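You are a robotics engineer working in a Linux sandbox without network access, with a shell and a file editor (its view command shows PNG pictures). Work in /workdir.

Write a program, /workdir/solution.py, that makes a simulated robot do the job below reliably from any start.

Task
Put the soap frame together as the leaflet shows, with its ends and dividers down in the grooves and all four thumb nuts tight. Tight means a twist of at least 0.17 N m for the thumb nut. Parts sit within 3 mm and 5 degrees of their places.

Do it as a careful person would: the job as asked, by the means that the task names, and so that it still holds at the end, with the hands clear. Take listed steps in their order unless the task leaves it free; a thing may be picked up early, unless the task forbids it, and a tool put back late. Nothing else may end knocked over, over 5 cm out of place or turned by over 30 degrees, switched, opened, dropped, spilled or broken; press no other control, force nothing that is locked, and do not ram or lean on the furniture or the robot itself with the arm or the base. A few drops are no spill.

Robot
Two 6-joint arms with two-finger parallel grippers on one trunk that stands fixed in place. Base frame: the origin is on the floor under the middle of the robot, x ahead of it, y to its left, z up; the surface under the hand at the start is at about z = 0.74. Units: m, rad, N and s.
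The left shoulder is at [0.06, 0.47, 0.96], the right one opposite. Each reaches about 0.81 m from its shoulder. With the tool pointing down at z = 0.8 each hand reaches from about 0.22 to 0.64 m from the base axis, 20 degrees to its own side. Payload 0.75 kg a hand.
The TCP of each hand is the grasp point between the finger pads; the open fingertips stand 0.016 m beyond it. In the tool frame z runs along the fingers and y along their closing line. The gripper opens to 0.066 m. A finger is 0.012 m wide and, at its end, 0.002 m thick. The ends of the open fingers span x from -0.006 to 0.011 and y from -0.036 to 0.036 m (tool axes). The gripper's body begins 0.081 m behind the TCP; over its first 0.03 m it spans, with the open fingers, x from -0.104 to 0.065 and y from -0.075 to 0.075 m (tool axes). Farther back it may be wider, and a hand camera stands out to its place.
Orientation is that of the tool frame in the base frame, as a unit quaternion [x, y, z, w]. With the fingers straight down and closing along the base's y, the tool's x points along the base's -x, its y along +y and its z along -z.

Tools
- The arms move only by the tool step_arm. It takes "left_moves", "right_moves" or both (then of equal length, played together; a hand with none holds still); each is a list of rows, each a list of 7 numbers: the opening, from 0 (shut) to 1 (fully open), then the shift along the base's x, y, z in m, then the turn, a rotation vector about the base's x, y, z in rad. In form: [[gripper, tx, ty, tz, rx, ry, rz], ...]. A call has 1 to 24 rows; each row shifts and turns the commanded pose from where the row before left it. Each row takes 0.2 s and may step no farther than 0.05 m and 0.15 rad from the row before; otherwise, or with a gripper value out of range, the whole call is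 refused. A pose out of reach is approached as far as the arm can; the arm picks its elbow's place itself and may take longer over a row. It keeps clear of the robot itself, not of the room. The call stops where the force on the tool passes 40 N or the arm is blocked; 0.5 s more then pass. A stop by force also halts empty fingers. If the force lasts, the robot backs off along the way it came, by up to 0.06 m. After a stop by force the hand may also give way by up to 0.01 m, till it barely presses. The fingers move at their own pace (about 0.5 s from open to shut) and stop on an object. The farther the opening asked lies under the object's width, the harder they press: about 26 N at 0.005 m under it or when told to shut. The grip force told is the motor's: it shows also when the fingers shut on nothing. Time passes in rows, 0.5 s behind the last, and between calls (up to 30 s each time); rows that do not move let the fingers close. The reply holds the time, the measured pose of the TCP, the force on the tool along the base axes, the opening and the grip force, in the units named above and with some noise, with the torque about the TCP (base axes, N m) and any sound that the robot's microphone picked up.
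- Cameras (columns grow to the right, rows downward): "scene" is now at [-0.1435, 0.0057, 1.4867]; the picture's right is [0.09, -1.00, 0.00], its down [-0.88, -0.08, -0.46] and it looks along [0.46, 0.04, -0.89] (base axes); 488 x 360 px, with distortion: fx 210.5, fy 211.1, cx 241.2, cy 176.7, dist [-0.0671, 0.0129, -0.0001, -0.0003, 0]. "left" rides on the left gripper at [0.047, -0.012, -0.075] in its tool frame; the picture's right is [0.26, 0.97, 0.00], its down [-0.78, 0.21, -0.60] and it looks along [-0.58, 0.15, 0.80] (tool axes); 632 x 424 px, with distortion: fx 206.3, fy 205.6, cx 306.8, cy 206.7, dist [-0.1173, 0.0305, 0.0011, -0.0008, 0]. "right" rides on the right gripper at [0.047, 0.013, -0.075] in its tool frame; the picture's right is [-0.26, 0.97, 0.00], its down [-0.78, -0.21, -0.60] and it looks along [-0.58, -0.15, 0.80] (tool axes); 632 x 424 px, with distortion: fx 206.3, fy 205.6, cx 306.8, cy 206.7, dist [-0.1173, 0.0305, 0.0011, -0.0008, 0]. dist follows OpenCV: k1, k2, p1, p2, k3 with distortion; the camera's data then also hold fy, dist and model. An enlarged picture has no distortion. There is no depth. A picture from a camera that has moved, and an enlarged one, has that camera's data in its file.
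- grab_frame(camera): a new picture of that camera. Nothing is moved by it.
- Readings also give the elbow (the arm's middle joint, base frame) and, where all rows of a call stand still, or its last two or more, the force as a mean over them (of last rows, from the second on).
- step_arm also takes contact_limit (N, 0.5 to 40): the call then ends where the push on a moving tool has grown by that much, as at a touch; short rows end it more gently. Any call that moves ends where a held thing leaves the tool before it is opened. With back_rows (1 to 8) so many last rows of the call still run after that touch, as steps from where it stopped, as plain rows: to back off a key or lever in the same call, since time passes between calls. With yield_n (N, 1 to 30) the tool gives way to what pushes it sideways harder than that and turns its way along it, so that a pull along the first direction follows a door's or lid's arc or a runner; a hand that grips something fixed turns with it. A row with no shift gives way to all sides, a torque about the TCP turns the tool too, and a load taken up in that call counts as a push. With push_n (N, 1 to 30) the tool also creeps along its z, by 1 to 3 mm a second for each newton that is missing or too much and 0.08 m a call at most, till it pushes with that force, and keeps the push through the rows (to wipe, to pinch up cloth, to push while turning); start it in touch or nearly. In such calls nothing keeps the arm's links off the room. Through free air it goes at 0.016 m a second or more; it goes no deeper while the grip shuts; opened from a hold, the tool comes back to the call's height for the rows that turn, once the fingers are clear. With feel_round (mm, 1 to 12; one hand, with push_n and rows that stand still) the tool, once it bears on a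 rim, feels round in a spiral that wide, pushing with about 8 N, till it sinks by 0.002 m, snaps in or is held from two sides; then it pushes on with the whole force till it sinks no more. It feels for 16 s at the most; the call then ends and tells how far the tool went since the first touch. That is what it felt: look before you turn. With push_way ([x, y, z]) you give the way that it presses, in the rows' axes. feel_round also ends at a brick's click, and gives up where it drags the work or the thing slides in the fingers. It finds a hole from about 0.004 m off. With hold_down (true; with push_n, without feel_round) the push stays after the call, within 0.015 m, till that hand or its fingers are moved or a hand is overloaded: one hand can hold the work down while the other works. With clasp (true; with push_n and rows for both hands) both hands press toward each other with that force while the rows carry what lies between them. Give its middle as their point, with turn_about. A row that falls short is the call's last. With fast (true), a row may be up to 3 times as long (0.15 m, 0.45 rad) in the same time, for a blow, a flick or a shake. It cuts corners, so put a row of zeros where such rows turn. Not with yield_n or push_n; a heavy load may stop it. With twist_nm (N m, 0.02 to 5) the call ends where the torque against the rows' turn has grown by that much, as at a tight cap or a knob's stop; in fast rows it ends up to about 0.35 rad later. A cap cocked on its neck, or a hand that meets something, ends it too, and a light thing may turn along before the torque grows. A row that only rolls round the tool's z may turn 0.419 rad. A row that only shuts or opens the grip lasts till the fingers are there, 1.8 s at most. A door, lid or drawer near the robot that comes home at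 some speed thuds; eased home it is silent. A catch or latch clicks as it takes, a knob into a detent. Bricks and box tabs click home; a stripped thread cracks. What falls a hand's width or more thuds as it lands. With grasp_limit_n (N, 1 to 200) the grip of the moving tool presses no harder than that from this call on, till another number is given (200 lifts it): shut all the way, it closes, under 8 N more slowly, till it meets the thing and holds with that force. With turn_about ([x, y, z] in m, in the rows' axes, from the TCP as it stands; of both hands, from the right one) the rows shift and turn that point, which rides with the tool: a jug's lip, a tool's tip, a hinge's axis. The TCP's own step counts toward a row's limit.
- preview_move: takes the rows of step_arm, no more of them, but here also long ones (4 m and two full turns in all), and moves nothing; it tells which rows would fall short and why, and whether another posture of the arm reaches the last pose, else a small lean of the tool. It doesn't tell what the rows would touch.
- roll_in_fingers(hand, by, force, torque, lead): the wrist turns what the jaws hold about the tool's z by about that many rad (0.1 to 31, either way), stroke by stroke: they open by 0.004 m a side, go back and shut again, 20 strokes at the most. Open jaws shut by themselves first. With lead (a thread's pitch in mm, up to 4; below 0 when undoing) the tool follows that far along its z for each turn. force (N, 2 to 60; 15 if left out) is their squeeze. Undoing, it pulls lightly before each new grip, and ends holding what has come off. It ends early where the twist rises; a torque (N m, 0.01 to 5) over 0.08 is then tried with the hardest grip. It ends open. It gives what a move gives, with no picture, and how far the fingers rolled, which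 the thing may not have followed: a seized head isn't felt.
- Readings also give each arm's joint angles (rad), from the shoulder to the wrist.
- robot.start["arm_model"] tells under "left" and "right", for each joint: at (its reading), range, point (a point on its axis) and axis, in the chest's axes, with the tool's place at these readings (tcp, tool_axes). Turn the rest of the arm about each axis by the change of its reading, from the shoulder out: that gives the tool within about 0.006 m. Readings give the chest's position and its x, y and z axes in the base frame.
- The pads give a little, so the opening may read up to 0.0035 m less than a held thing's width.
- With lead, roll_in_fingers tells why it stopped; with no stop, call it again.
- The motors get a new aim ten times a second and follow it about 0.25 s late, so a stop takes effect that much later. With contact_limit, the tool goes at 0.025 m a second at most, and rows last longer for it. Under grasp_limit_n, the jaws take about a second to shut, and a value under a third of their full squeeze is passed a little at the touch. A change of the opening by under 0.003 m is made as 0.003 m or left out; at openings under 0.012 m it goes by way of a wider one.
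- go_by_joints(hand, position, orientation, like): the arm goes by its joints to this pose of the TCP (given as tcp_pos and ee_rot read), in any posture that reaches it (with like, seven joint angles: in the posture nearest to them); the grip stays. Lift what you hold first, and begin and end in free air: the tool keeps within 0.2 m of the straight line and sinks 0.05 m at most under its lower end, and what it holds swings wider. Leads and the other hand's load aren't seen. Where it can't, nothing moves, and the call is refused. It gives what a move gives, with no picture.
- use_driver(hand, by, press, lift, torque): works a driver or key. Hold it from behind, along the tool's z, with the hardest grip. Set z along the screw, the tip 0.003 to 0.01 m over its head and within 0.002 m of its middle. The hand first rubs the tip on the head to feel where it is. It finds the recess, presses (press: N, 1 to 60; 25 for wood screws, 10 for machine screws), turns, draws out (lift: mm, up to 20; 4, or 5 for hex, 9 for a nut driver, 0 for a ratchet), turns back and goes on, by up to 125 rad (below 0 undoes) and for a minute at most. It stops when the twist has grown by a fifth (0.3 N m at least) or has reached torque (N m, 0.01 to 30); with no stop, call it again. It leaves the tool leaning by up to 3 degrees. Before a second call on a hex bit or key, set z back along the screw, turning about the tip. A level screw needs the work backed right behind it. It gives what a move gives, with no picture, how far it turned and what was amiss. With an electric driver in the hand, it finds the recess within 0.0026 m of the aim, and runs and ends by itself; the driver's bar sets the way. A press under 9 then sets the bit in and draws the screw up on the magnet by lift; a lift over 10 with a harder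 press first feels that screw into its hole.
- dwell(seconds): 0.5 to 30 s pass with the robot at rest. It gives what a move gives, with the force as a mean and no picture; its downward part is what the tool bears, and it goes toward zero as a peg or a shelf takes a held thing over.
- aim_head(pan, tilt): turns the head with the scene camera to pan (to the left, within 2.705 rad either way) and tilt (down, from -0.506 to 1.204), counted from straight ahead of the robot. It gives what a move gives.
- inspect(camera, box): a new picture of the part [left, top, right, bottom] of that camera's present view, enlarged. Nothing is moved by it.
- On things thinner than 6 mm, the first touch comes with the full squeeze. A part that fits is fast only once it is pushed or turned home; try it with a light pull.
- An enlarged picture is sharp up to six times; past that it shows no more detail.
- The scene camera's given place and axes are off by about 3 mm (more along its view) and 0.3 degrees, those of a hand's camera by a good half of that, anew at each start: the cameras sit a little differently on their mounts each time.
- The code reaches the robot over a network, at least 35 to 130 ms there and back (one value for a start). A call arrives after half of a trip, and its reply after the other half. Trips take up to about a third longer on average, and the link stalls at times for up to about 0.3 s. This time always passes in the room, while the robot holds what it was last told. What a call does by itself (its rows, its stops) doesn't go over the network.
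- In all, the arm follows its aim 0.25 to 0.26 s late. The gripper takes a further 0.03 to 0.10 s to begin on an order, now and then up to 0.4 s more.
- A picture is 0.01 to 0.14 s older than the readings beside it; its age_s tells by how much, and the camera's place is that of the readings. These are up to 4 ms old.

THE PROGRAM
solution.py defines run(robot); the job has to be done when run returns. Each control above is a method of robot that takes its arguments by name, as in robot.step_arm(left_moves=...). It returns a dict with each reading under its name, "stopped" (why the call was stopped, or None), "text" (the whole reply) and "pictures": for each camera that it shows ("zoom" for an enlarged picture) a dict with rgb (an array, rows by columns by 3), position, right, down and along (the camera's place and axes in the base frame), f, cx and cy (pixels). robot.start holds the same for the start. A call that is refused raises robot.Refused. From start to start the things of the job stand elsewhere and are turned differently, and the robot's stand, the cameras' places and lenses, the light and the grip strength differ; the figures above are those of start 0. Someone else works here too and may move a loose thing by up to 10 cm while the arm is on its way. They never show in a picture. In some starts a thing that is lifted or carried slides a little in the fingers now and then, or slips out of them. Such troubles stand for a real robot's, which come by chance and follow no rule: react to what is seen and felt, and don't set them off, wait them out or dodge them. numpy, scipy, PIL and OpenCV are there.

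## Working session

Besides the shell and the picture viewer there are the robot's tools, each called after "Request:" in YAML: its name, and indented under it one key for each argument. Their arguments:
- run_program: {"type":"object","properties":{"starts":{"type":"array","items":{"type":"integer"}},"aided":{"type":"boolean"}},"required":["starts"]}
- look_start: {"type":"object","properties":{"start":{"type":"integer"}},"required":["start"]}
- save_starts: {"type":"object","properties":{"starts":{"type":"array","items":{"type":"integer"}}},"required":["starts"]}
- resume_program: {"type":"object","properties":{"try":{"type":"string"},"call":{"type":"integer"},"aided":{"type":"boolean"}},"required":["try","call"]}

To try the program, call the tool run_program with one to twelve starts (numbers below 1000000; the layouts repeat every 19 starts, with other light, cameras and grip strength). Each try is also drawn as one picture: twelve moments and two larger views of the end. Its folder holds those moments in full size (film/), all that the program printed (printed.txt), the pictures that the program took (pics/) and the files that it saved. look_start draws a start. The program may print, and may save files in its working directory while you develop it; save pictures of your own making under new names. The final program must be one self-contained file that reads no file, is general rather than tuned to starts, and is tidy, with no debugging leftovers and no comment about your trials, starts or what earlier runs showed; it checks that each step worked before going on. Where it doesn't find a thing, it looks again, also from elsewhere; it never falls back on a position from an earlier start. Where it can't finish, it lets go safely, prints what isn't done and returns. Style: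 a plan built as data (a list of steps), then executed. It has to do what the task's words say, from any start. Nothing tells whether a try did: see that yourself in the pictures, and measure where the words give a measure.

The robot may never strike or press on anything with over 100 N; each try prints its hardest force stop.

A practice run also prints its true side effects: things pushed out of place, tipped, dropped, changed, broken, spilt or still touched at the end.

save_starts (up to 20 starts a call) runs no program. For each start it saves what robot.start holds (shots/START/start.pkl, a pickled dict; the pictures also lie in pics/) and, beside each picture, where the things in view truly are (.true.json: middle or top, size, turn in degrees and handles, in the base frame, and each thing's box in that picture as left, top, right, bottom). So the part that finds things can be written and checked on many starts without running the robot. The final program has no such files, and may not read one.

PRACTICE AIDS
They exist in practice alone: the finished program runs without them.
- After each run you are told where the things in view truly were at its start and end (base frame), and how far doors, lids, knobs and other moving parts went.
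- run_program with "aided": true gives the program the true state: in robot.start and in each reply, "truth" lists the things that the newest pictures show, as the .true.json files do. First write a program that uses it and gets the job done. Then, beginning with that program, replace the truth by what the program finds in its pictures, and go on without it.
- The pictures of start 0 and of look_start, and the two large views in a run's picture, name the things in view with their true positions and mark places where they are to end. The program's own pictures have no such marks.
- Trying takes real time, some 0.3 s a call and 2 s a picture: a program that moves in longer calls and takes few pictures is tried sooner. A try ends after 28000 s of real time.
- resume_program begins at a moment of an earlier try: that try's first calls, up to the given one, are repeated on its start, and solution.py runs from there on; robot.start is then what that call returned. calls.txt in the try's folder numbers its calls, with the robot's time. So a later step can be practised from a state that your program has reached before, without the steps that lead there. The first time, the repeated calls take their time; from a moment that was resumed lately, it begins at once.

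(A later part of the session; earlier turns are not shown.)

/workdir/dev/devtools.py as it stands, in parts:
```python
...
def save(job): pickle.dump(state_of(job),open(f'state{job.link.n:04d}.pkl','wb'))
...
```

Request:
run_program:
  starts: [3000,3001,3002,3003,3004,3005,3006,3007,3008,3009,3010,3011]

```text
start 3000: the program ran to its end; ended at 1387 s after 1320 calls; force stops 0; side effects: none; picture: runs/028_start3000/film.png
truly, at the start (base frame, m): studded frame base middle [0.441, 0.222, 0.795], turned -18.0 degrees; grooved side middle [0.444, 0.499, 0.779], turned 93.0 degrees; grooved side middle [0.529, 0.492, 0.779], turned -107.0 degrees; end board middle [0.389, 0.0, 0.779], turned -90.0 degrees; end board middle [0.389, -0.046, 0.779], turned -90.0 degrees; divider middle [0.389, -0.092, 0.779], turned -90.0 degrees; divider middle [0.389, -0.138, 0.779], turned -90.0 degrees; divider middle [0.389, -0.184, 0.779], turned -90.0 degrees; thumb nut middle [0.591, -0.069, 0.757], turned 35.0 degrees; thumb nut middle [0.537, -0.1, 0.757], turned -54.0 degrees; thumb nut middle [0.353, 0.066, 0.757], turned -30.0 degrees; thumb nut middle [0.576, -0.204, 0.757], turned 93.0 degrees; soap frame work board middle [0.468, 0.185, 0.751], turned -90.0 degrees
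truly, at the end (base frame, m): studded frame base middle [0.436, 0.226, 0.795], turned -16.0 degrees; grooved side middle [0.45, 0.268, 0.799], turned 164.0 degrees; grooved side middle [0.425, 0.184, 0.799], turned -16.0 degrees; end board middle [0.348, 0.253, 0.799], turned -16.0 degrees; end board middle [0.528, 0.199, 0.799], turned 164.0 degrees; divider middle [0.394, 0.24, 0.799], turned 164.0 degrees; divider middle [0.482, 0.213, 0.799], turned -16.0 degrees; divider middle [0.438, 0.227, 0.799], turned -16.0 degrees; thumb nut middle [0.536, 0.15, 0.837], turned -79.0 degrees; thumb nut middle [0.337, 0.301, 0.837], turned 22.0 degrees; thumb nut middle [0.312, 0.216, 0.837], turned -2.0 degrees; thumb nut middle [0.561, 0.235, 0.837], turned -50.0 degrees
The soap frame is together and its nuts are tight.

start 3001: the program ran to its end; ended at 1579 s after 1426 calls; force stops 0; side effects: none; picture: runs/028_start3001/film.png
truly, at the start (base frame, m): studded frame base middle [0.415, 0.066, 0.795], turned -172.0 degrees; grooved side middle [0.351, 0.342, 0.779], turned -90.0 degrees; grooved side middle [0.486, 0.317, 0.779], turned -55.0 degrees; end board middle [0.356, -0.122, 0.779], turned -90.0 degrees; end board middle [0.356, -0.168, 0.779], turned -90.0 degrees; divider middle [0.357, -0.214, 0.779], turned -90.0 degrees; divider middle [0.357, -0.26, 0.779], turned -90.0 degrees; divider middle [0.357, -0.306, 0.779], turned -90.0 degrees; thumb nut middle [0.581, -0.135, 0.757], turned 124.0 degrees; thumb nut middle [0.557, -0.307, 0.757], turned 102.0 degrees; thumb nut middle [0.434, -0.258, 0.757], turned -131.0 degrees; thumb nut middle [0.569, -0.247, 0.757], turned -98.0 degrees; soap frame work board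 middle [0.435, 0.064, 0.751], turned -90.0 degrees
truly, at the end (base frame, m): studded frame base middle [0.393, 0.145, 0.795], turned -142.0 degrees; grooved side middle [0.421, 0.11, 0.799], turned 38.0 degrees; grooved side middle [0.367, 0.18, 0.799], turned -142.0 degrees; end board middle [0.32, 0.087, 0.799], turned -142.0 degrees; end board middle [0.468, 0.202, 0.799], turned 37.0 degrees; divider middle [0.357, 0.116, 0.799], turned 38.0 degrees; divider middle [0.431, 0.172, 0.799], turned 38.0 degrees; divider middle [0.395, 0.145, 0.799], turned 38.0 degrees; thumb nut middle [0.274, 0.108, 0.837], turned 113.0 degrees; thumb nut middle [0.459, 0.251, 0.837], turned 85.0 degrees; thumb nut middle [0.328, 0.038, 0.837], turned 106.0 degrees; thumb nut middle [0.513, 0.182, 0.837], turned -156.0 degrees
The soap frame is together and its nuts are tight.

start 3002: the program ran to its end; ended at 1391 s after 1362 calls; force stops 0; side effects: none; picture: runs/028_start3002/film.png
truly, at the start (base frame, m): studded frame base middle [0.429, 0.133, 0.795], turned 165.0 degrees; grooved side middle [0.367, 0.494, 0.779], turned 115.0 degrees; grooved side middle [0.512, 0.455, 0.779], turned -90.0 degrees; end board middle [0.343, -0.011, 0.779], turned -90.0 degrees; end board middle [0.343, -0.057, 0.779], turned -90.0 degrees; divider middle [0.343, -0.103, 0.779], turned -90.0 degrees; divider middle [0.343, -0.149, 0.779], turned -90.0 degrees; divider middle [0.343, -0.195, 0.779], turned -90.0 degrees; thumb nut middle [0.532, -0.2, 0.757], turned -162.0 degrees; thumb nut middle [0.57, -0.094, 0.757], turned 151.0 degrees; thumb nut middle [0.419, -0.24, 0.757], turned -116.0 degrees; thumb nut middle [0.268, -0.072, 0.757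], turned -89.0 degrees; soap frame work board middle [0.422, 0.174, 0.751], turned -90.0 degrees
truly, at the end (base frame, m): studded frame base middle [0.4, 0.199, 0.795], turned 166.0 degrees; grooved side middle [0.412, 0.241, 0.799], turned 166.0 degrees; grooved side middle [0.39, 0.155, 0.799], turned -14.0 degrees; end board middle [0.31, 0.221, 0.799], turned 166.0 degrees; end board middle [0.493, 0.176, 0.799], turned 166.0 degrees; divider middle [0.446, 0.188, 0.799], turned -14.0 degrees; divider middle [0.402, 0.198, 0.799], turned -14.0 degrees; divider middle [0.356, 0.209, 0.799], turned -14.0 degrees; thumb nut middle [0.297, 0.27, 0.837], turned -121.0 degrees; thumb nut middle [0.503, 0.128, 0.837], turned -148.0 degrees; thumb nut middle [0.524, 0.213, 0.837], turned -147.0 degrees; thumb nut middle [0.276, 0.184, 0.837], turned 72.0 degrees
place second side: the side has slipped in the left fingers
place second nut: the nut is no longer seen where it was
The soap frame is together and its nuts are tight.

start 3003: the program ran to its end; ended at 1618 s after 1460 calls; force stops 0; side effects: none; picture: runs/028_start3003/film.png
truly, at the start (base frame, m): studded frame base middle [0.479, 0.046, 0.795], turned 6.0 degrees; grooved side middle [0.367, 0.334, 0.779], turned -87.0 degrees; grooved side middle [0.53, 0.416, 0.779], turned -152.0 degrees; end board middle [0.413, -0.085, 0.779], turned -91.0 degrees; end board middle [0.412, -0.131, 0.779], turned -91.0 degrees; divider middle [0.411, -0.177, 0.779], turned -91.0 degrees; divider middle [0.41, -0.223, 0.779], turned -91.0 degrees; divider middle [0.409, -0.269, 0.779], turned -91.0 degrees; thumb nut middle [0.445, 0.187, 0.757], turned 144.0 degrees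; thumb nut middle [0.548, -0.125, 0.757], turned 99.0 degrees; thumb nut middle [0.458, -0.336, 0.752], turned -1.0 degrees; thumb nut middle [0.643, -0.133, 0.757], turned -130.0 degrees; soap frame work board middle [0.496, 0.099, 0.751], turned -91.0 degrees
truly, at the end (base frame, m): studded frame base middle [0.437, 0.178, 0.795], turned 52.0 degrees; grooved side middle [0.472, 0.151, 0.799], turned 52.0 degrees; grooved side middle [0.402, 0.206, 0.799], turned -128.0 degrees; end board middle [0.495, 0.253, 0.799], turned -129.0 degrees; end board middle [0.38, 0.105, 0.799], turned -129.0 degrees; divider middle [0.466, 0.214, 0.799], turned -129.0 degrees; divider middle [0.438, 0.178, 0.799], turned -129.0 degrees; divider middle [0.409, 0.141, 0.799], turned -129.0 degrees; thumb nut middle [0.475, 0.298, 0.837], turned -123.0 degrees; thumb nut middle [0.399, 0.059, 0.837], turned 101.0 degrees; thumb nut middle [0.33, 0.114, 0.837], turned 47.0 degrees; thumb nut middle [0.544, 0.243, 0.837], turned -141.0 degrees
place fourth nut: the nut is not seen where it was thought to be
place fourth nut: the nut is not seen where it was thought to be
The soap frame is together and its nuts are tight.

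start 3004: the program ran to its end; ended at 1387 s after 1322 calls; force stops 0; side effects: none; picture: runs/028_start3004/film.png
truly, at the start (base frame, m): studded frame base middle [0.436, 0.147, 0.795], turned -88.0 degrees; grooved side middle [0.293, 0.363, 0.779], turned -102.0 degrees; grooved side middle [0.506, 0.462, 0.779], turned -110.0 degrees; end board middle [0.362, -0.04, 0.779], turned -88.0 degrees; end board middle [0.364, -0.086, 0.779], turned -88.0 degrees; divider middle [0.365, -0.132, 0.779], turned -88.0 degrees; divider middle [0.367, -0.178, 0.779], turned -88.0 degrees; divider middle [0.368, -0.224, 0.779], turned -88.0 degrees; thumb nut middle [0.587, -0.08, 0.757], turned -166.0 degrees; thumb nut middle [0.585, 0.102, 0.757], turned -98.0 degrees; thumb nut middle [0.35, -0.296, 0.748], turned 33.0 degrees; thumb nut middle [0.493, -0.198, 0.757], turned -103.0 degrees; soap frame work board middle [0.436, 0.147, 0.751], turned -88.0 degrees; soap frame leaflet middle [0.768, 0.176, 0.873], turned -99.0 degrees
truly, at the end (base frame, m): studded frame base middle [0.401, 0.182, 0.795], turned -101.0 degrees; grooved side middle [0.445, 0.173, 0.799], turned 79.0 degrees; grooved side middle [0.357, 0.19, 0.799], turned -101.0 degrees; end board middle [0.42, 0.274, 0.799], turned 79.0 degrees; end board middle [0.385, 0.089, 0.799], turned 79.0 degrees; divider middle [0.394, 0.135, 0.799], turned -101.0 degrees; divider middle [0.402, 0.181, 0.799], turned 79.0 degrees; divider middle [0.411, 0.227, 0.799], turned 79.0 degrees; thumb nut middle [0.335, 0.075, 0.837], turned -121.0 degrees; thumb nut middle [0.38, 0.305, 0.837], turned -6.0 degrees; thumb nut middle [0.466, 0.288, 0.837], turned -98.0 degrees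; thumb nut middle [0.422, 0.058, 0.837], turned 23.0 degrees
The soap frame is together and its nuts are tight.

start 3005: the program ran to its end; ended at 1504 s after 1473 calls; force stops 0; side effects: none; picture: runs/028_start3005/film.png
truly, at the start (base frame, m): studded frame base middle [0.439, 0.22, 0.795], turned -90.0 degrees; grooved side middle [0.404, 0.531, 0.779], turned -140.0 degrees; grooved side middle [0.592, 0.318, 0.779], turned 89.0 degrees; end board middle [0.361, 0.035, 0.779], turned -90.0 degrees; end board middle [0.361, -0.011, 0.779], turned -90.0 degrees; divider middle [0.361, -0.057, 0.779], turned -90.0 degrees; divider middle [0.362, -0.103, 0.779], turned -90.0 degrees; divider middle [0.362, -0.149, 0.779], turned -90.0 degrees; thumb nut middle [0.574, 0.027, 0.757], turned 38.0 degrees; thumb nut middle [0.28, 0.066, 0.757], turned 58.0 degrees; thumb nut middle [0.282, -0.209, 0.751], turned -172.0 degrees; thumb nut middle [0.443, -0.171, 0.757], turned -16.0 degrees; soap frame work board middle [0.439, 0.22, 0.751], turned -90.0 degrees
truly, at the end (base frame, m): studded frame base middle [0.394, 0.24, 0.795], turned -91.0 degrees; grooved side middle [0.35, 0.241, 0.799], turned -91.0 degrees; grooved side middle [0.438, 0.24, 0.799], turned 89.0 degrees; end board middle [0.396, 0.334, 0.799], turned -91.0 degrees; end board middle [0.394, 0.147, 0.799], turned 89.0 degrees; divider middle [0.396, 0.287, 0.799], turned 90.0 degrees; divider middle [0.394, 0.241, 0.799], turned -91.0 degrees; divider middle [0.395, 0.194, 0.799], turned 90.0 degrees; thumb nut middle [0.348, 0.124, 0.837], turned -21.0 degrees; thumb nut middle [0.351, 0.358, 0.837], turned 121.0 degrees; thumb nut middle [0.436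, 0.122, 0.837], turned -9.0 degrees; thumb nut middle [0.439, 0.356, 0.837], turned 169.0 degrees
place second side: an arm was stopped: stopped in row 3 (left hand): the held thing left the tool; the commanded pose is now the measured one
place fourth nut: the nut is not seen where it was thought to be
The soap frame is together and its nuts are tight.

start 3006: the program ran to its end; ended at 1485 s after 1448 calls; force stops 0; side effects: none; picture: runs/028_start3006/film.png
truly, at the start (base frame, m): studded frame base middle [0.378, 0.207, 0.795], turned -115.0 degrees; grooved side middle [0.427, 0.489, 0.779], turned -25.0 degrees; grooved side middle [0.55, 0.245, 0.779], turned 102.0 degrees; end board middle [0.345, -0.036, 0.779], turned -91.0 degrees; end board middle [0.344, -0.082, 0.779], turned -91.0 degrees; divider middle [0.343, -0.128, 0.779], turned -91.0 degrees; divider middle [0.343, -0.174, 0.779], turned -91.0 degrees; divider middle [0.342, -0.22, 0.779], turned -91.0 degrees; thumb nut middle [0.539, -0.217, 0.757], turned 83.0 degrees; thumb nut middle [0.559, -0.075, 0.757], turned 122.0 degrees; thumb nut middle [0.546, -0.021, 0.757], turned -68.0 degrees; thumb nut middle [0.292, 0.0, 0.757], turned -48.0 degrees; soap frame work board middle [0.427, 0.148, 0.751], turned -91.0 degrees
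truly, at the end (base frame, m): studded frame base middle [0.371, 0.207, 0.795], turned -116.0 degrees; grooved side middle [0.411, 0.187, 0.799], turned 64.0 degrees; grooved side middle [0.33, 0.227, 0.799], turned -116.0 degrees; end board middle [0.412, 0.292, 0.799], turned 64.0 degrees; end board middle [0.331, 0.122, 0.799], turned 64.0 degrees; divider middle [0.351, 0.166, 0.799], turned 64.0 degrees; divider middle [0.37, 0.208, 0.799], turned 64.0 degrees; divider middle [0.391, 0.248, 0.799], turned 64.0 degrees; thumb nut middle [0.359, 0.083, 0.837], turned -173.0 degrees; thumb nut middle [0.28, 0.121, 0.837], turned 158.0 degrees; thumb nut middle [0.462, 0.293, 0.837], turned 9.0 degrees; thumb nut middle [0.382, 0.332, 0.837], turned 92.0 degrees
place second nut: an arm was stopped: stopped in row 4 (right hand): the held thing left the tool; the commanded pose is now the measured one
place fourth nut: the nut is not seen where it was thought to be
The soap frame is together and its nuts are tight.

start 3007: the program ran to its end; ended at 1524 s after 1451 calls; force stops 0; side effects: none; picture: runs/028_start3007/film.png
truly, at the start (base frame, m): studded frame base middle [0.428, 0.033, 0.795], turned -90.0 degrees; grooved side middle [0.41, 0.381, 0.779], turned 140.0 degrees; grooved side middle [0.543, 0.283, 0.779], turned -90.0 degrees; end board middle [0.348, -0.152, 0.779], turned -90.0 degrees; end board middle [0.349, -0.198, 0.779], turned -90.0 degrees; divider middle [0.349, -0.244, 0.779], turned -90.0 degrees; divider middle [0.349, -0.29, 0.779], turned -90.0 degrees; divider middle [0.349, -0.336, 0.779], turned -90.0 degrees; thumb nut middle [0.564, -0.055, 0.757], turned 159.0 degrees; thumb nut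 middle [0.324, -0.365, 0.757], turned -95.0 degrees; thumb nut middle [0.28, -0.396, 0.751], turned -152.0 degrees; thumb nut middle [0.527, -0.367, 0.757], turned -5.0 degrees; soap frame work board middle [0.428, 0.033, 0.751], turned -90.0 degrees
truly, at the end (base frame, m): studded frame base middle [0.371, 0.047, 0.795], turned -96.0 degrees; grooved side middle [0.327, 0.05, 0.799], turned -96.0 degrees; grooved side middle [0.415, 0.042, 0.799], turned 85.0 degrees; end board middle [0.364, -0.047, 0.799], turned -95.0 degrees; end board middle [0.381, 0.14, 0.799], turned 85.0 degrees; divider middle [0.377, 0.091, 0.799], turned -95.0 degrees; divider middle [0.367, 0.0, 0.799], turned 86.0 degrees; divider middle [0.372, 0.046, 0.799], turned 86.0 degrees; thumb nut middle [0.316, -0.066, 0.837], turned -158.0 degrees; thumb nut middle [0.404, -0.074, 0.837], turned 63.0 degrees; thumb nut middle [0.426, 0.159, 0.837], turned 0.0 degrees; thumb nut middle [0.339, 0.167, 0.837], turned 156.0 degrees
The soap frame is together and its nuts are tight.

start 3008: the program ran to its end; ended at 1539 s after 1439 calls; force stops 0; side effects: none; picture: runs/028_start3008/film.png
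truly, at the start (base frame, m): studded frame base middle [0.487, 0.215, 0.795], turned 92.0 degrees; grooved side middle [0.342, 0.476, 0.779], turned 108.0 degrees; grooved side middle [0.561, 0.478, 0.779], turned -151.0 degrees; end board middle [0.361, -0.022, 0.779], turned -90.0 degrees; end board middle [0.361, -0.068, 0.779], turned -90.0 degrees; divider middle [0.361, -0.114, 0.779], turned -90.0 degrees; divider middle [0.361, -0.16, 0.779], turned -90.0 degrees; divider middle [0.361, -0.206, 0.779], turned -90.0 degrees; thumb nut middle [0.28, -0.107, 0.757], turned -137.0 degrees; thumb nut middle [0.338, 0.108, 0.757], turned -10.0 degrees; thumb nut middle [0.556, 0.016, 0.757], turned -144.0 degrees; thumb nut middle [0.386, -0.292, 0.748], turned 102.0 degrees; soap frame work board middle [0.442, 0.162, 0.751], turned -90.0 degrees; soap frame leaflet middle [0.755, 0.091, 0.873], turned -85.0 degrees
truly, at the end (base frame, m): studded frame base middle [0.451, 0.247, 0.795], turned 79.0 degrees; grooved side middle [0.495, 0.239, 0.799], turned 79.0 degrees; grooved side middle [0.408, 0.256, 0.799], turned -101.0 degrees; end board middle [0.47, 0.34, 0.799], turned 79.0 degrees; end board middle [0.434, 0.156, 0.799], turned -101.0 degrees; divider middle [0.453, 0.247, 0.799], turned -101.0 degrees; divider middle [0.444, 0.203, 0.799], turned -101.0 degrees; divider middle [0.461, 0.293, 0.799], turned 79.0 degrees; thumb nut middle [0.471, 0.124, 0.837], turned -139.0 degrees; thumb nut middle [0.431, 0.371, 0.837], turned -123.0 degrees; thumb nut middle [0.385, 0.141, 0.837], turned -154.0 degrees; thumb nut middle [0.518, 0.353, 0.837], turned -7.0 degrees
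place third nut: the nut is not seen where it was thought to be
The soap frame is together and its nuts are tight.

start 3009: the program ran to its end; ended at 1294 s after 1256 calls; force stops 0; side effects: none; picture: runs/028_start3009/film.png
truly, at the start (base frame, m): studded frame base middle [0.392, 0.185, 0.795], turned -89.0 degrees; grooved side middle [0.271, 0.432, 0.779], turned -89.0 degrees; grooved side middle [0.448, 0.495, 0.779], turned 66.0 degrees; end board middle [0.317, -0.002, 0.779], turned -89.0 degrees; end board middle [0.318, -0.048, 0.779], turned -89.0 degrees; divider middle [0.319, -0.094, 0.779], turned -89.0 degrees; divider middle [0.32, -0.14, 0.779], turned -89.0 degrees; divider middle [0.321, -0.186, 0.779], turned -89.0 degrees; thumb nut middle [0.5, 0.33, 0.757], turned 147.0 degrees; thumb nut middle [0.491, 0.183, 0.757], turned -161.0 degrees; thumb nut middle [0.52, -0.01, 0.757], turned -84.0 degrees; thumb nut middle [0.513, -0.056, 0.757], turned -115.0 degrees; soap frame work board middle [0.392, 0.185, 0.751], turned -89.0 degrees; soap frame leaflet middle [0.726, 0.102, 0.873], turned -90.0 degrees
truly, at the end (base frame, m): studded frame base middle [0.387, 0.185, 0.795], turned -89.0 degrees; grooved side middle [0.431, 0.186, 0.799], turned 91.0 degrees; grooved side middle [0.342, 0.184, 0.799], turned -89.0 degrees; end board middle [0.387, 0.28, 0.799], turned -88.0 degrees; end board middle [0.389, 0.091, 0.799], turned 91.0 degrees; divider middle [0.388, 0.185, 0.799], turned 91.0 degrees; divider middle [0.386, 0.14, 0.799], turned 92.0 degrees; divider middle [0.387, 0.232, 0.799], turned 92.0 degrees; thumb nut middle [0.341, 0.301, 0.837], turned -173.0 degrees; thumb nut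 middle [0.432, 0.069, 0.837], turned -86.0 degrees; thumb nut middle [0.344, 0.067, 0.837], turned -75.0 degrees; thumb nut middle [0.429, 0.303, 0.837], turned 45.0 degrees
The soap frame is together and its nuts are tight.

start 3010: the program ran to its end; ended at 1393 s after 1298 calls; force stops 0; side effects: none; picture: runs/028_start3010/film.png
truly, at the start (base frame, m): studded frame base middle [0.361, 0.103, 0.795], turned -176.0 degrees; grooved side middle [0.245, 0.456, 0.779], turned 94.0 degrees; grooved side middle [0.359, 0.335, 0.779], turned -68.0 degrees; end board middle [0.304, -0.013, 0.779], turned -90.0 degrees; end board middle [0.304, -0.059, 0.779], turned -90.0 degrees; divider middle [0.304, -0.105, 0.779], turned -90.0 degrees; divider middle [0.305, -0.151, 0.779], turned -90.0 degrees; divider middle [0.305, -0.197, 0.779], turned -90.0 degrees; thumb nut middle [0.393, -0.059, 0.757], turned 21.0 degrees; thumb nut middle [0.492, -0.134, 0.757], turned 172.0 degrees; thumb nut middle [0.528, 0.16, 0.757], turned 39.0 degrees; thumb nut middle [0.487, -0.196, 0.757], turned -105.0 degrees; soap frame work board middle [0.383, 0.172, 0.751], turned -90.0 degrees; soap frame leaflet middle [0.719, 0.105, 0.873], turned -84.0 degrees
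truly, at the end (base frame, m): studded frame base middle [0.352, 0.132, 0.795], turned -168.0 degrees; grooved side middle [0.344, 0.176, 0.799], turned -168.0 degrees; grooved side middle [0.362, 0.088, 0.799], turned 12.0 degrees; end board middle [0.261, 0.112, 0.799], turned -168.0 degrees; end board middle [0.446, 0.15, 0.799], turned -168.0 degrees; divider middle [0.308, 0.124, 0.799], turned -169.0 degrees; divider middle [0.353, 0.132, 0.799], turned -168.0 degrees; divider middle [0.398, 0.142, 0.799], turned 12.0 degrees; thumb nut middle [0.458, 0.198, 0.837], turned 38.0 degrees; thumb nut middle [0.475, 0.112, 0.837], turned 85.0 degrees; thumb nut middle [0.228, 0.151, 0.837], turned -163.0 degrees; thumb nut middle [0.246, 0.065, 0.837], turned -31.0 degrees
place fourth nut: the nut is not seen where it was thought to be
The soap frame is together and its nuts are tight.

start 3011: the program ran to its end; ended at 1425 s after 1397 calls; force stops 0; side effects: none; picture: runs/028_start3011/film.png
truly, at the start (base frame, m): studded frame base middle [0.399, 0.066, 0.795], turned 171.0 degrees; grooved side middle [0.389, 0.348, 0.779], turned -13.0 degrees; grooved side middle [0.557, 0.444, 0.779], turned 11.0 degrees; end board middle [0.351, -0.074, 0.779], turned -90.0 degrees; end board middle [0.351, -0.12, 0.779], turned -90.0 degrees; divider middle [0.351, -0.166, 0.779], turned -90.0 degrees; divider middle [0.352, -0.212, 0.779], turned -90.0 degrees; divider middle [0.352, -0.258, 0.779], turned -90.0 degrees; thumb nut middle [0.434, -0.263, 0.757], turned -23.0 degrees; thumb nut middle [0.575, 0.015, 0.757], turned -152.0 degrees; thumb nut middle [0.558, -0.155, 0.757], turned 172.0 degrees; thumb nut middle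 [0.542, -0.068, 0.757], turned -59.0 degrees; soap frame work board middle [0.429, 0.111, 0.751], turned -90.0 degrees; soap frame leaflet middle [0.755, 0.008, 0.873], turned -96.0 degrees
truly, at the end (base frame, m): studded frame base middle [0.379, 0.172, 0.795], turned -170.0 degrees; grooved side middle [0.372, 0.216, 0.799], turned -170.0 degrees; grooved side middle [0.387, 0.128, 0.799], turned 10.0 degrees; end board middle [0.287, 0.157, 0.799], turned 10.0 degrees; end board middle [0.472, 0.189, 0.799], turned -170.0 degrees; divider middle [0.335, 0.164, 0.799], turned -170.0 degrees; divider middle [0.426, 0.179, 0.799], turned 10.0 degrees; divider middle [0.379, 0.173, 0.799], turned 10.0 degrees; thumb nut middle [0.272, 0.108, 0.837], turned 120.0 degrees; thumb nut middle [0.487, 0.236, 0.837], turned -120.0 degrees; thumb nut middle [0.256, 0.195, 0.837], turned 116.0 degrees; thumb nut middle [0.502, 0.15, 0.837], turned 104.0 degrees
The soap frame is together and its nuts are tight.
```

```bash
cd /workdir && ls runs/028_start3005 runs/028_start3005/film | head -50; md5sum solution.py; head -c 600 runs/028_start3005/calls.txt
```

```text
runs/028_start3005:
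calls.txt
film
film.png
pics
printed.txt
solution.py

runs/028_start3005/film:
00_0s.png
01_70s.png
02_110s.png
03_171s.png
04_237s.png
05_372s.png
06_512s.png
07_738s.png
08_862s.png
09_1067s.png
10_1250s.png
11_1504s.png
bf40613a3094e62c8ac800c1b29a16d2  solution.py
1 2.8 s step_arm
2 3.6 s go_by_joints
3 8.2 s step_arm
4 9.0 s go_by_joints
5 9.1 s inspect
6 9.1 s inspect
7 9.2 s inspect
8 9.3 s inspect
9 9.3 s inspect
10 9.4 s inspect
11 12.0 s inspect
12 36.6 s dwell
13 39.3 s step_arm
14 39.3 s grab_frame
15 40.7 s step_arm
16 40.8 s grab_frame
17 42.8 s step_arm
18 43.7 s step_arm
19 44.5 s step_arm
20 45.9 s step_arm
21 47.3 s step_arm
22 48.5 s step_arm
23 51.1 s step_arm
24 52.0 s step_arm
25 52.1 s inspect
26 52.2 s inspect
27 52.3 s grab_frame
28 54.1 s step_arm
29 54.1 s inspect
30 54.2 s inspect
31 54.3 s grab_frame
32 55.5 s step_arm
33 56.3 s
```

View /workdir/runs/028_start3005/film.png

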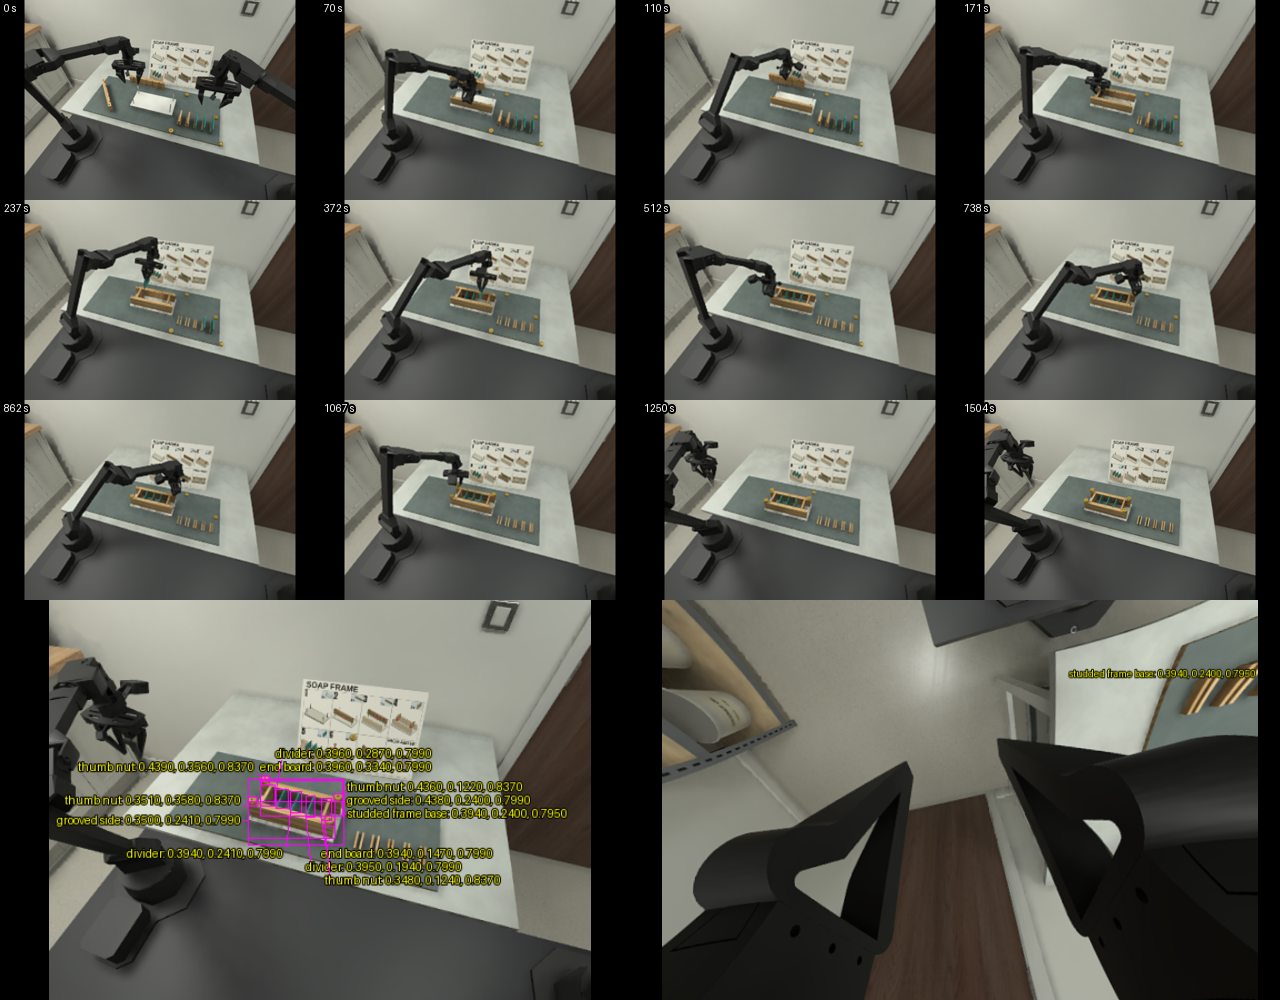

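```bash
cd /workdir && cat > dev/check028.py <<'E'
import numpy as np, glob
from PIL import Image, ImageDraw
# base, 2 sides, 2 ends, 3 dividers (x, y, yaw), 4 nuts (x, y); mm and degrees, from the run's true end state
D={
3000:"436 226 -16;450 268 164;425 184 -16;348 253 -16;528 199 164;394 240 164;482 213 -16;438 227 -16;536 150;337 301;312 216;561 235",
3001:"393 145 -142;421 110 38;367 180 -142;320 87 -142;468 202 37;357 116 38;431 172 38;395 145 38;274 108;459 251;328 38;513 182",
3002:"400 199 166;412 241 166;390 155 -14;310 221 166;493 176 166;446 188 -14;402 198 -14;356 209 -14;297 270;503 128;524 213;276 184",
3003:"437 178 52;472 151 52;402 206 -128;495 253 -129;380 105 -129;466 214 -129;438 178 -129;409 141 -129;475 298;399 59;330 114;544 243",
3004:"401 182 -101;445 173 79;357 190 -101;420 274 79;385 89 79;394 135 -101;402 181 79;411 227 79;335 75;380 305;466 288;422 58",
3005:"394 240 -91;350 241 -91;438 240 89;396 334 -91;394 147 89;396 287 90;394 241 -91;395 194 90;348 124;351 358;436 122;439 356",
3006:"371 207 -116;411 187 64;330 227 -116;412 292 64;331 122 64;351 166 64;370 208 64;391 248 64;359 83;280 121;462 293;382 332",
3007:"371 47 -96;327 50 -96;415 42 85;364 -47 -95;381 140 85;377 91 -95;367 0 86;372 46 86;316 -66;404 -74;426 159;339 167",
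3008:"451 247 79;495 239 79;408 256 -101;470 340 79;434 156 -101;453 247 -101;444 203 -101;461 293 79;471 124;431 371;385 141;518 353",
3009:"387 185 -89;431 186 91;342 184 -89;387 280 -88;389 91 91;388 185 91;386 140 92;387 232 92;341 301;432 69;344 67;429 303",
3010:"352 132 -168;344 176 -168;362 88 12;261 112 -168;446 150 -168;308 124 -169;353 132 -168;398 142 12;458 198;475 112;228 151;246 65",
3011:"379 172 -170;372 216 -170;387 128 10;287 157 10;472 189 -170;335 164 -170;426 179 10;379 173 10;272 108;487 236;256 195;502 150"}
P=[[44j,-44j]]*2+[[94,-94]]*2+[[46,0,-46]]*3+[[117+44j,117-44j,-117+44j,-117-44j]]*4
for s,t in D.items():
    r=[list(map(float,x.split())) for x in t.split(';')]
    b=complex(*r[0][:2]); e=np.exp(-1j*np.radians(r[0][2]))
    z=np.array([(complex(*x[:2])-b)*e for x in r[1:]])
    g=np.array([min(p,key=lambda q:abs(q-v)) for p,v in zip(P,z)])
    ang=[abs((x[2]-r[0][2]+90)%180-90) for x in r[1:8]]
    facing=[(round(v.imag), round((x[2]-r[0][2])%360)) for v,x in zip(g[:2],r[1:3])]
    print(s,'worst offset %.1f mm'%abs(z-g).max(),'worst turn %d deg'%max(ang),'seats filled',len(set(g)),'sides',sorted(facing))
W=Image.new('RGB',(4*400,3*295))
for i,s in enumerate(D):
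    im=Image.open(sorted(glob.glob(f'runs/028_start{s}/film/*.png'))[-1]).convert('RGB'); w,h=im.size
    im=im.crop((int(.22*w),int(.17*h),int(.78*w),int(.73*h))).resize((400,295),Image.LANCZOS)
    ImageDraw.Draw(im).text((4,4),str(s),fill=(255,0,0)); W.paste(im,(i%4*400,i//4*295))
W.save('/tmp/ends028.png')
E
OMP_NUM_THREADS=1 python dev/check028.py
```

```text
3000 worst offset 2.6 mm worst turn 0 deg seats filled 11 sides [(-44, 0), (44, 180)]
3001 worst offset 2.2 mm worst turn 1 deg seats filled 11 sides [(-44, 0), (44, 180)]
3002 worst offset 2.2 mm worst turn 0 deg seats filled 11 sides [(-44, 0), (44, 180)]
3003 worst offset 1.4 mm worst turn 1 deg seats filled 11 sides [(-44, 0), (44, 180)]
3004 worst offset 2.6 mm worst turn 0 deg seats filled 11 sides [(-44, 0), (44, 180)]
3005 worst offset 1.9 mm worst turn 1 deg seats filled 11 sides [(-44, 0), (44, 180)]
3006 worst offset 1.6 mm worst turn 0 deg seats filled 11 sides [(-44, 0), (44, 180)]
3007 worst offset 2.9 mm worst turn 2 deg seats filled 11 sides [(-44, 0), (44, 181)]
3008 worst offset 2.1 mm worst turn 0 deg seats filled 11 sides [(-44, 0), (44, 180)]
3009 worst offset 2.1 mm worst turn 1 deg seats filled 11 sides [(-44, 0), (44, 180)]
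3010 worst offset 2.6 mm worst turn 1 deg seats filled 11 sides [(-44, 0), (44, 180)]
3011 worst offset 2.0 mm worst turn 0 deg seats filled 11 sides [(-44, 0), (44, 180)]
```

View /tmp/ends028.png

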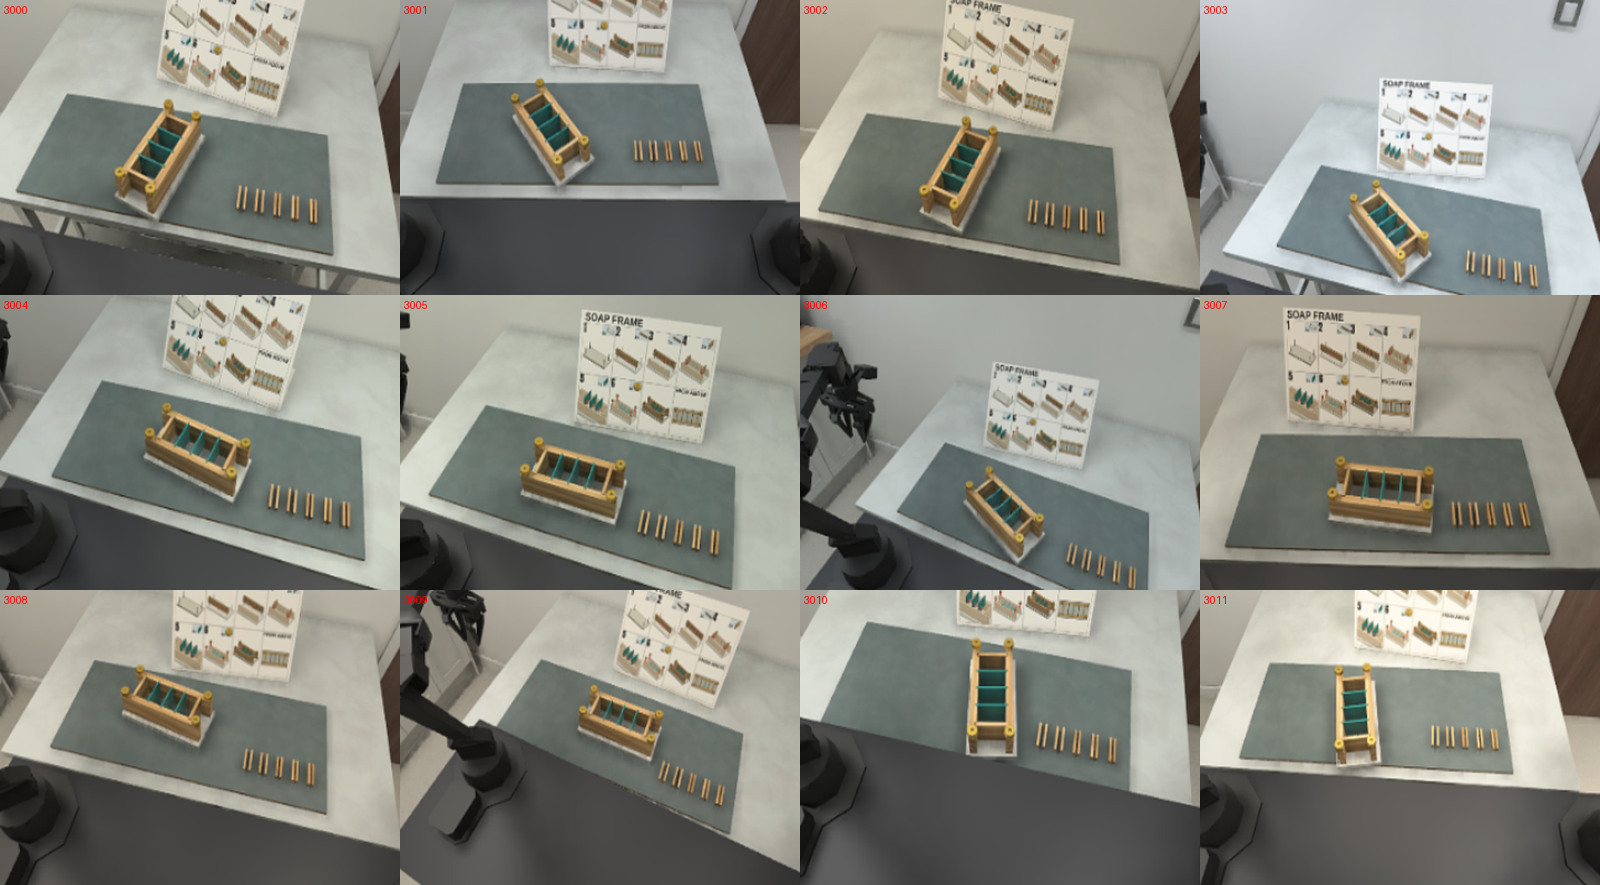

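```bash
cd /workdir && cat > /tmp/c2.py <<'E'
src=open('/workdir/dev/check028.py').read().split('for s,t in D.items()')[0]; exec(src)
for s,t in D.items():
    r=[list(map(float,x.split())) for x in t.split(';')]
    w=np.array([complex(*x[:2]) for x in r]); z=(w[1:]-w[0])*np.exp(-1j*np.radians(r[0][2]))
    g=np.array([min(p,key=lambda q:abs(q-v)) for p,v in zip(P,z)])
    c=np.r_[w[0],w[-4:]].mean(); a=np.angle(((w[-4:]-c)*g[-4:].conj()).sum())
    d=(w[1:]-c)*np.exp(-1j*a)-g
    print(s,'worst %.1f mm'%abs(d).max(),'(along %.1f, across %.1f)'%(abs(d.real).max(),abs(d.imag).max()))
E
OMP_NUM_THREADS=1 python /tmp/c2.py; cmp solution.py runs/028_start3011/solution.py && echo same file as tested
```

```text
3000 worst 2.2 mm (along 1.5, across 1.8)
3001 worst 1.6 mm (along 1.4, across 1.6)
3002 worst 2.2 mm (along 2.1, across 0.9)
3003 worst 1.4 mm (along 1.1, across 1.2)
3004 worst 2.4 mm (along 1.0, across 2.2)
3005 worst 2.0 mm (along 1.0, across 2.0)
3006 worst 1.5 mm (along 0.6, across 1.5)
3007 worst 2.0 mm (along 1.2, across 1.8)
3008 worst 2.1 mm (along 1.3, across 1.8)
3009 worst 2.0 mm (along 1.0, across 1.7)
3010 worst 2.2 mm (along 2.0, across 1.3)
3011 worst 2.0 mm (along 1.3, across 1.6)
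same file as tested
```

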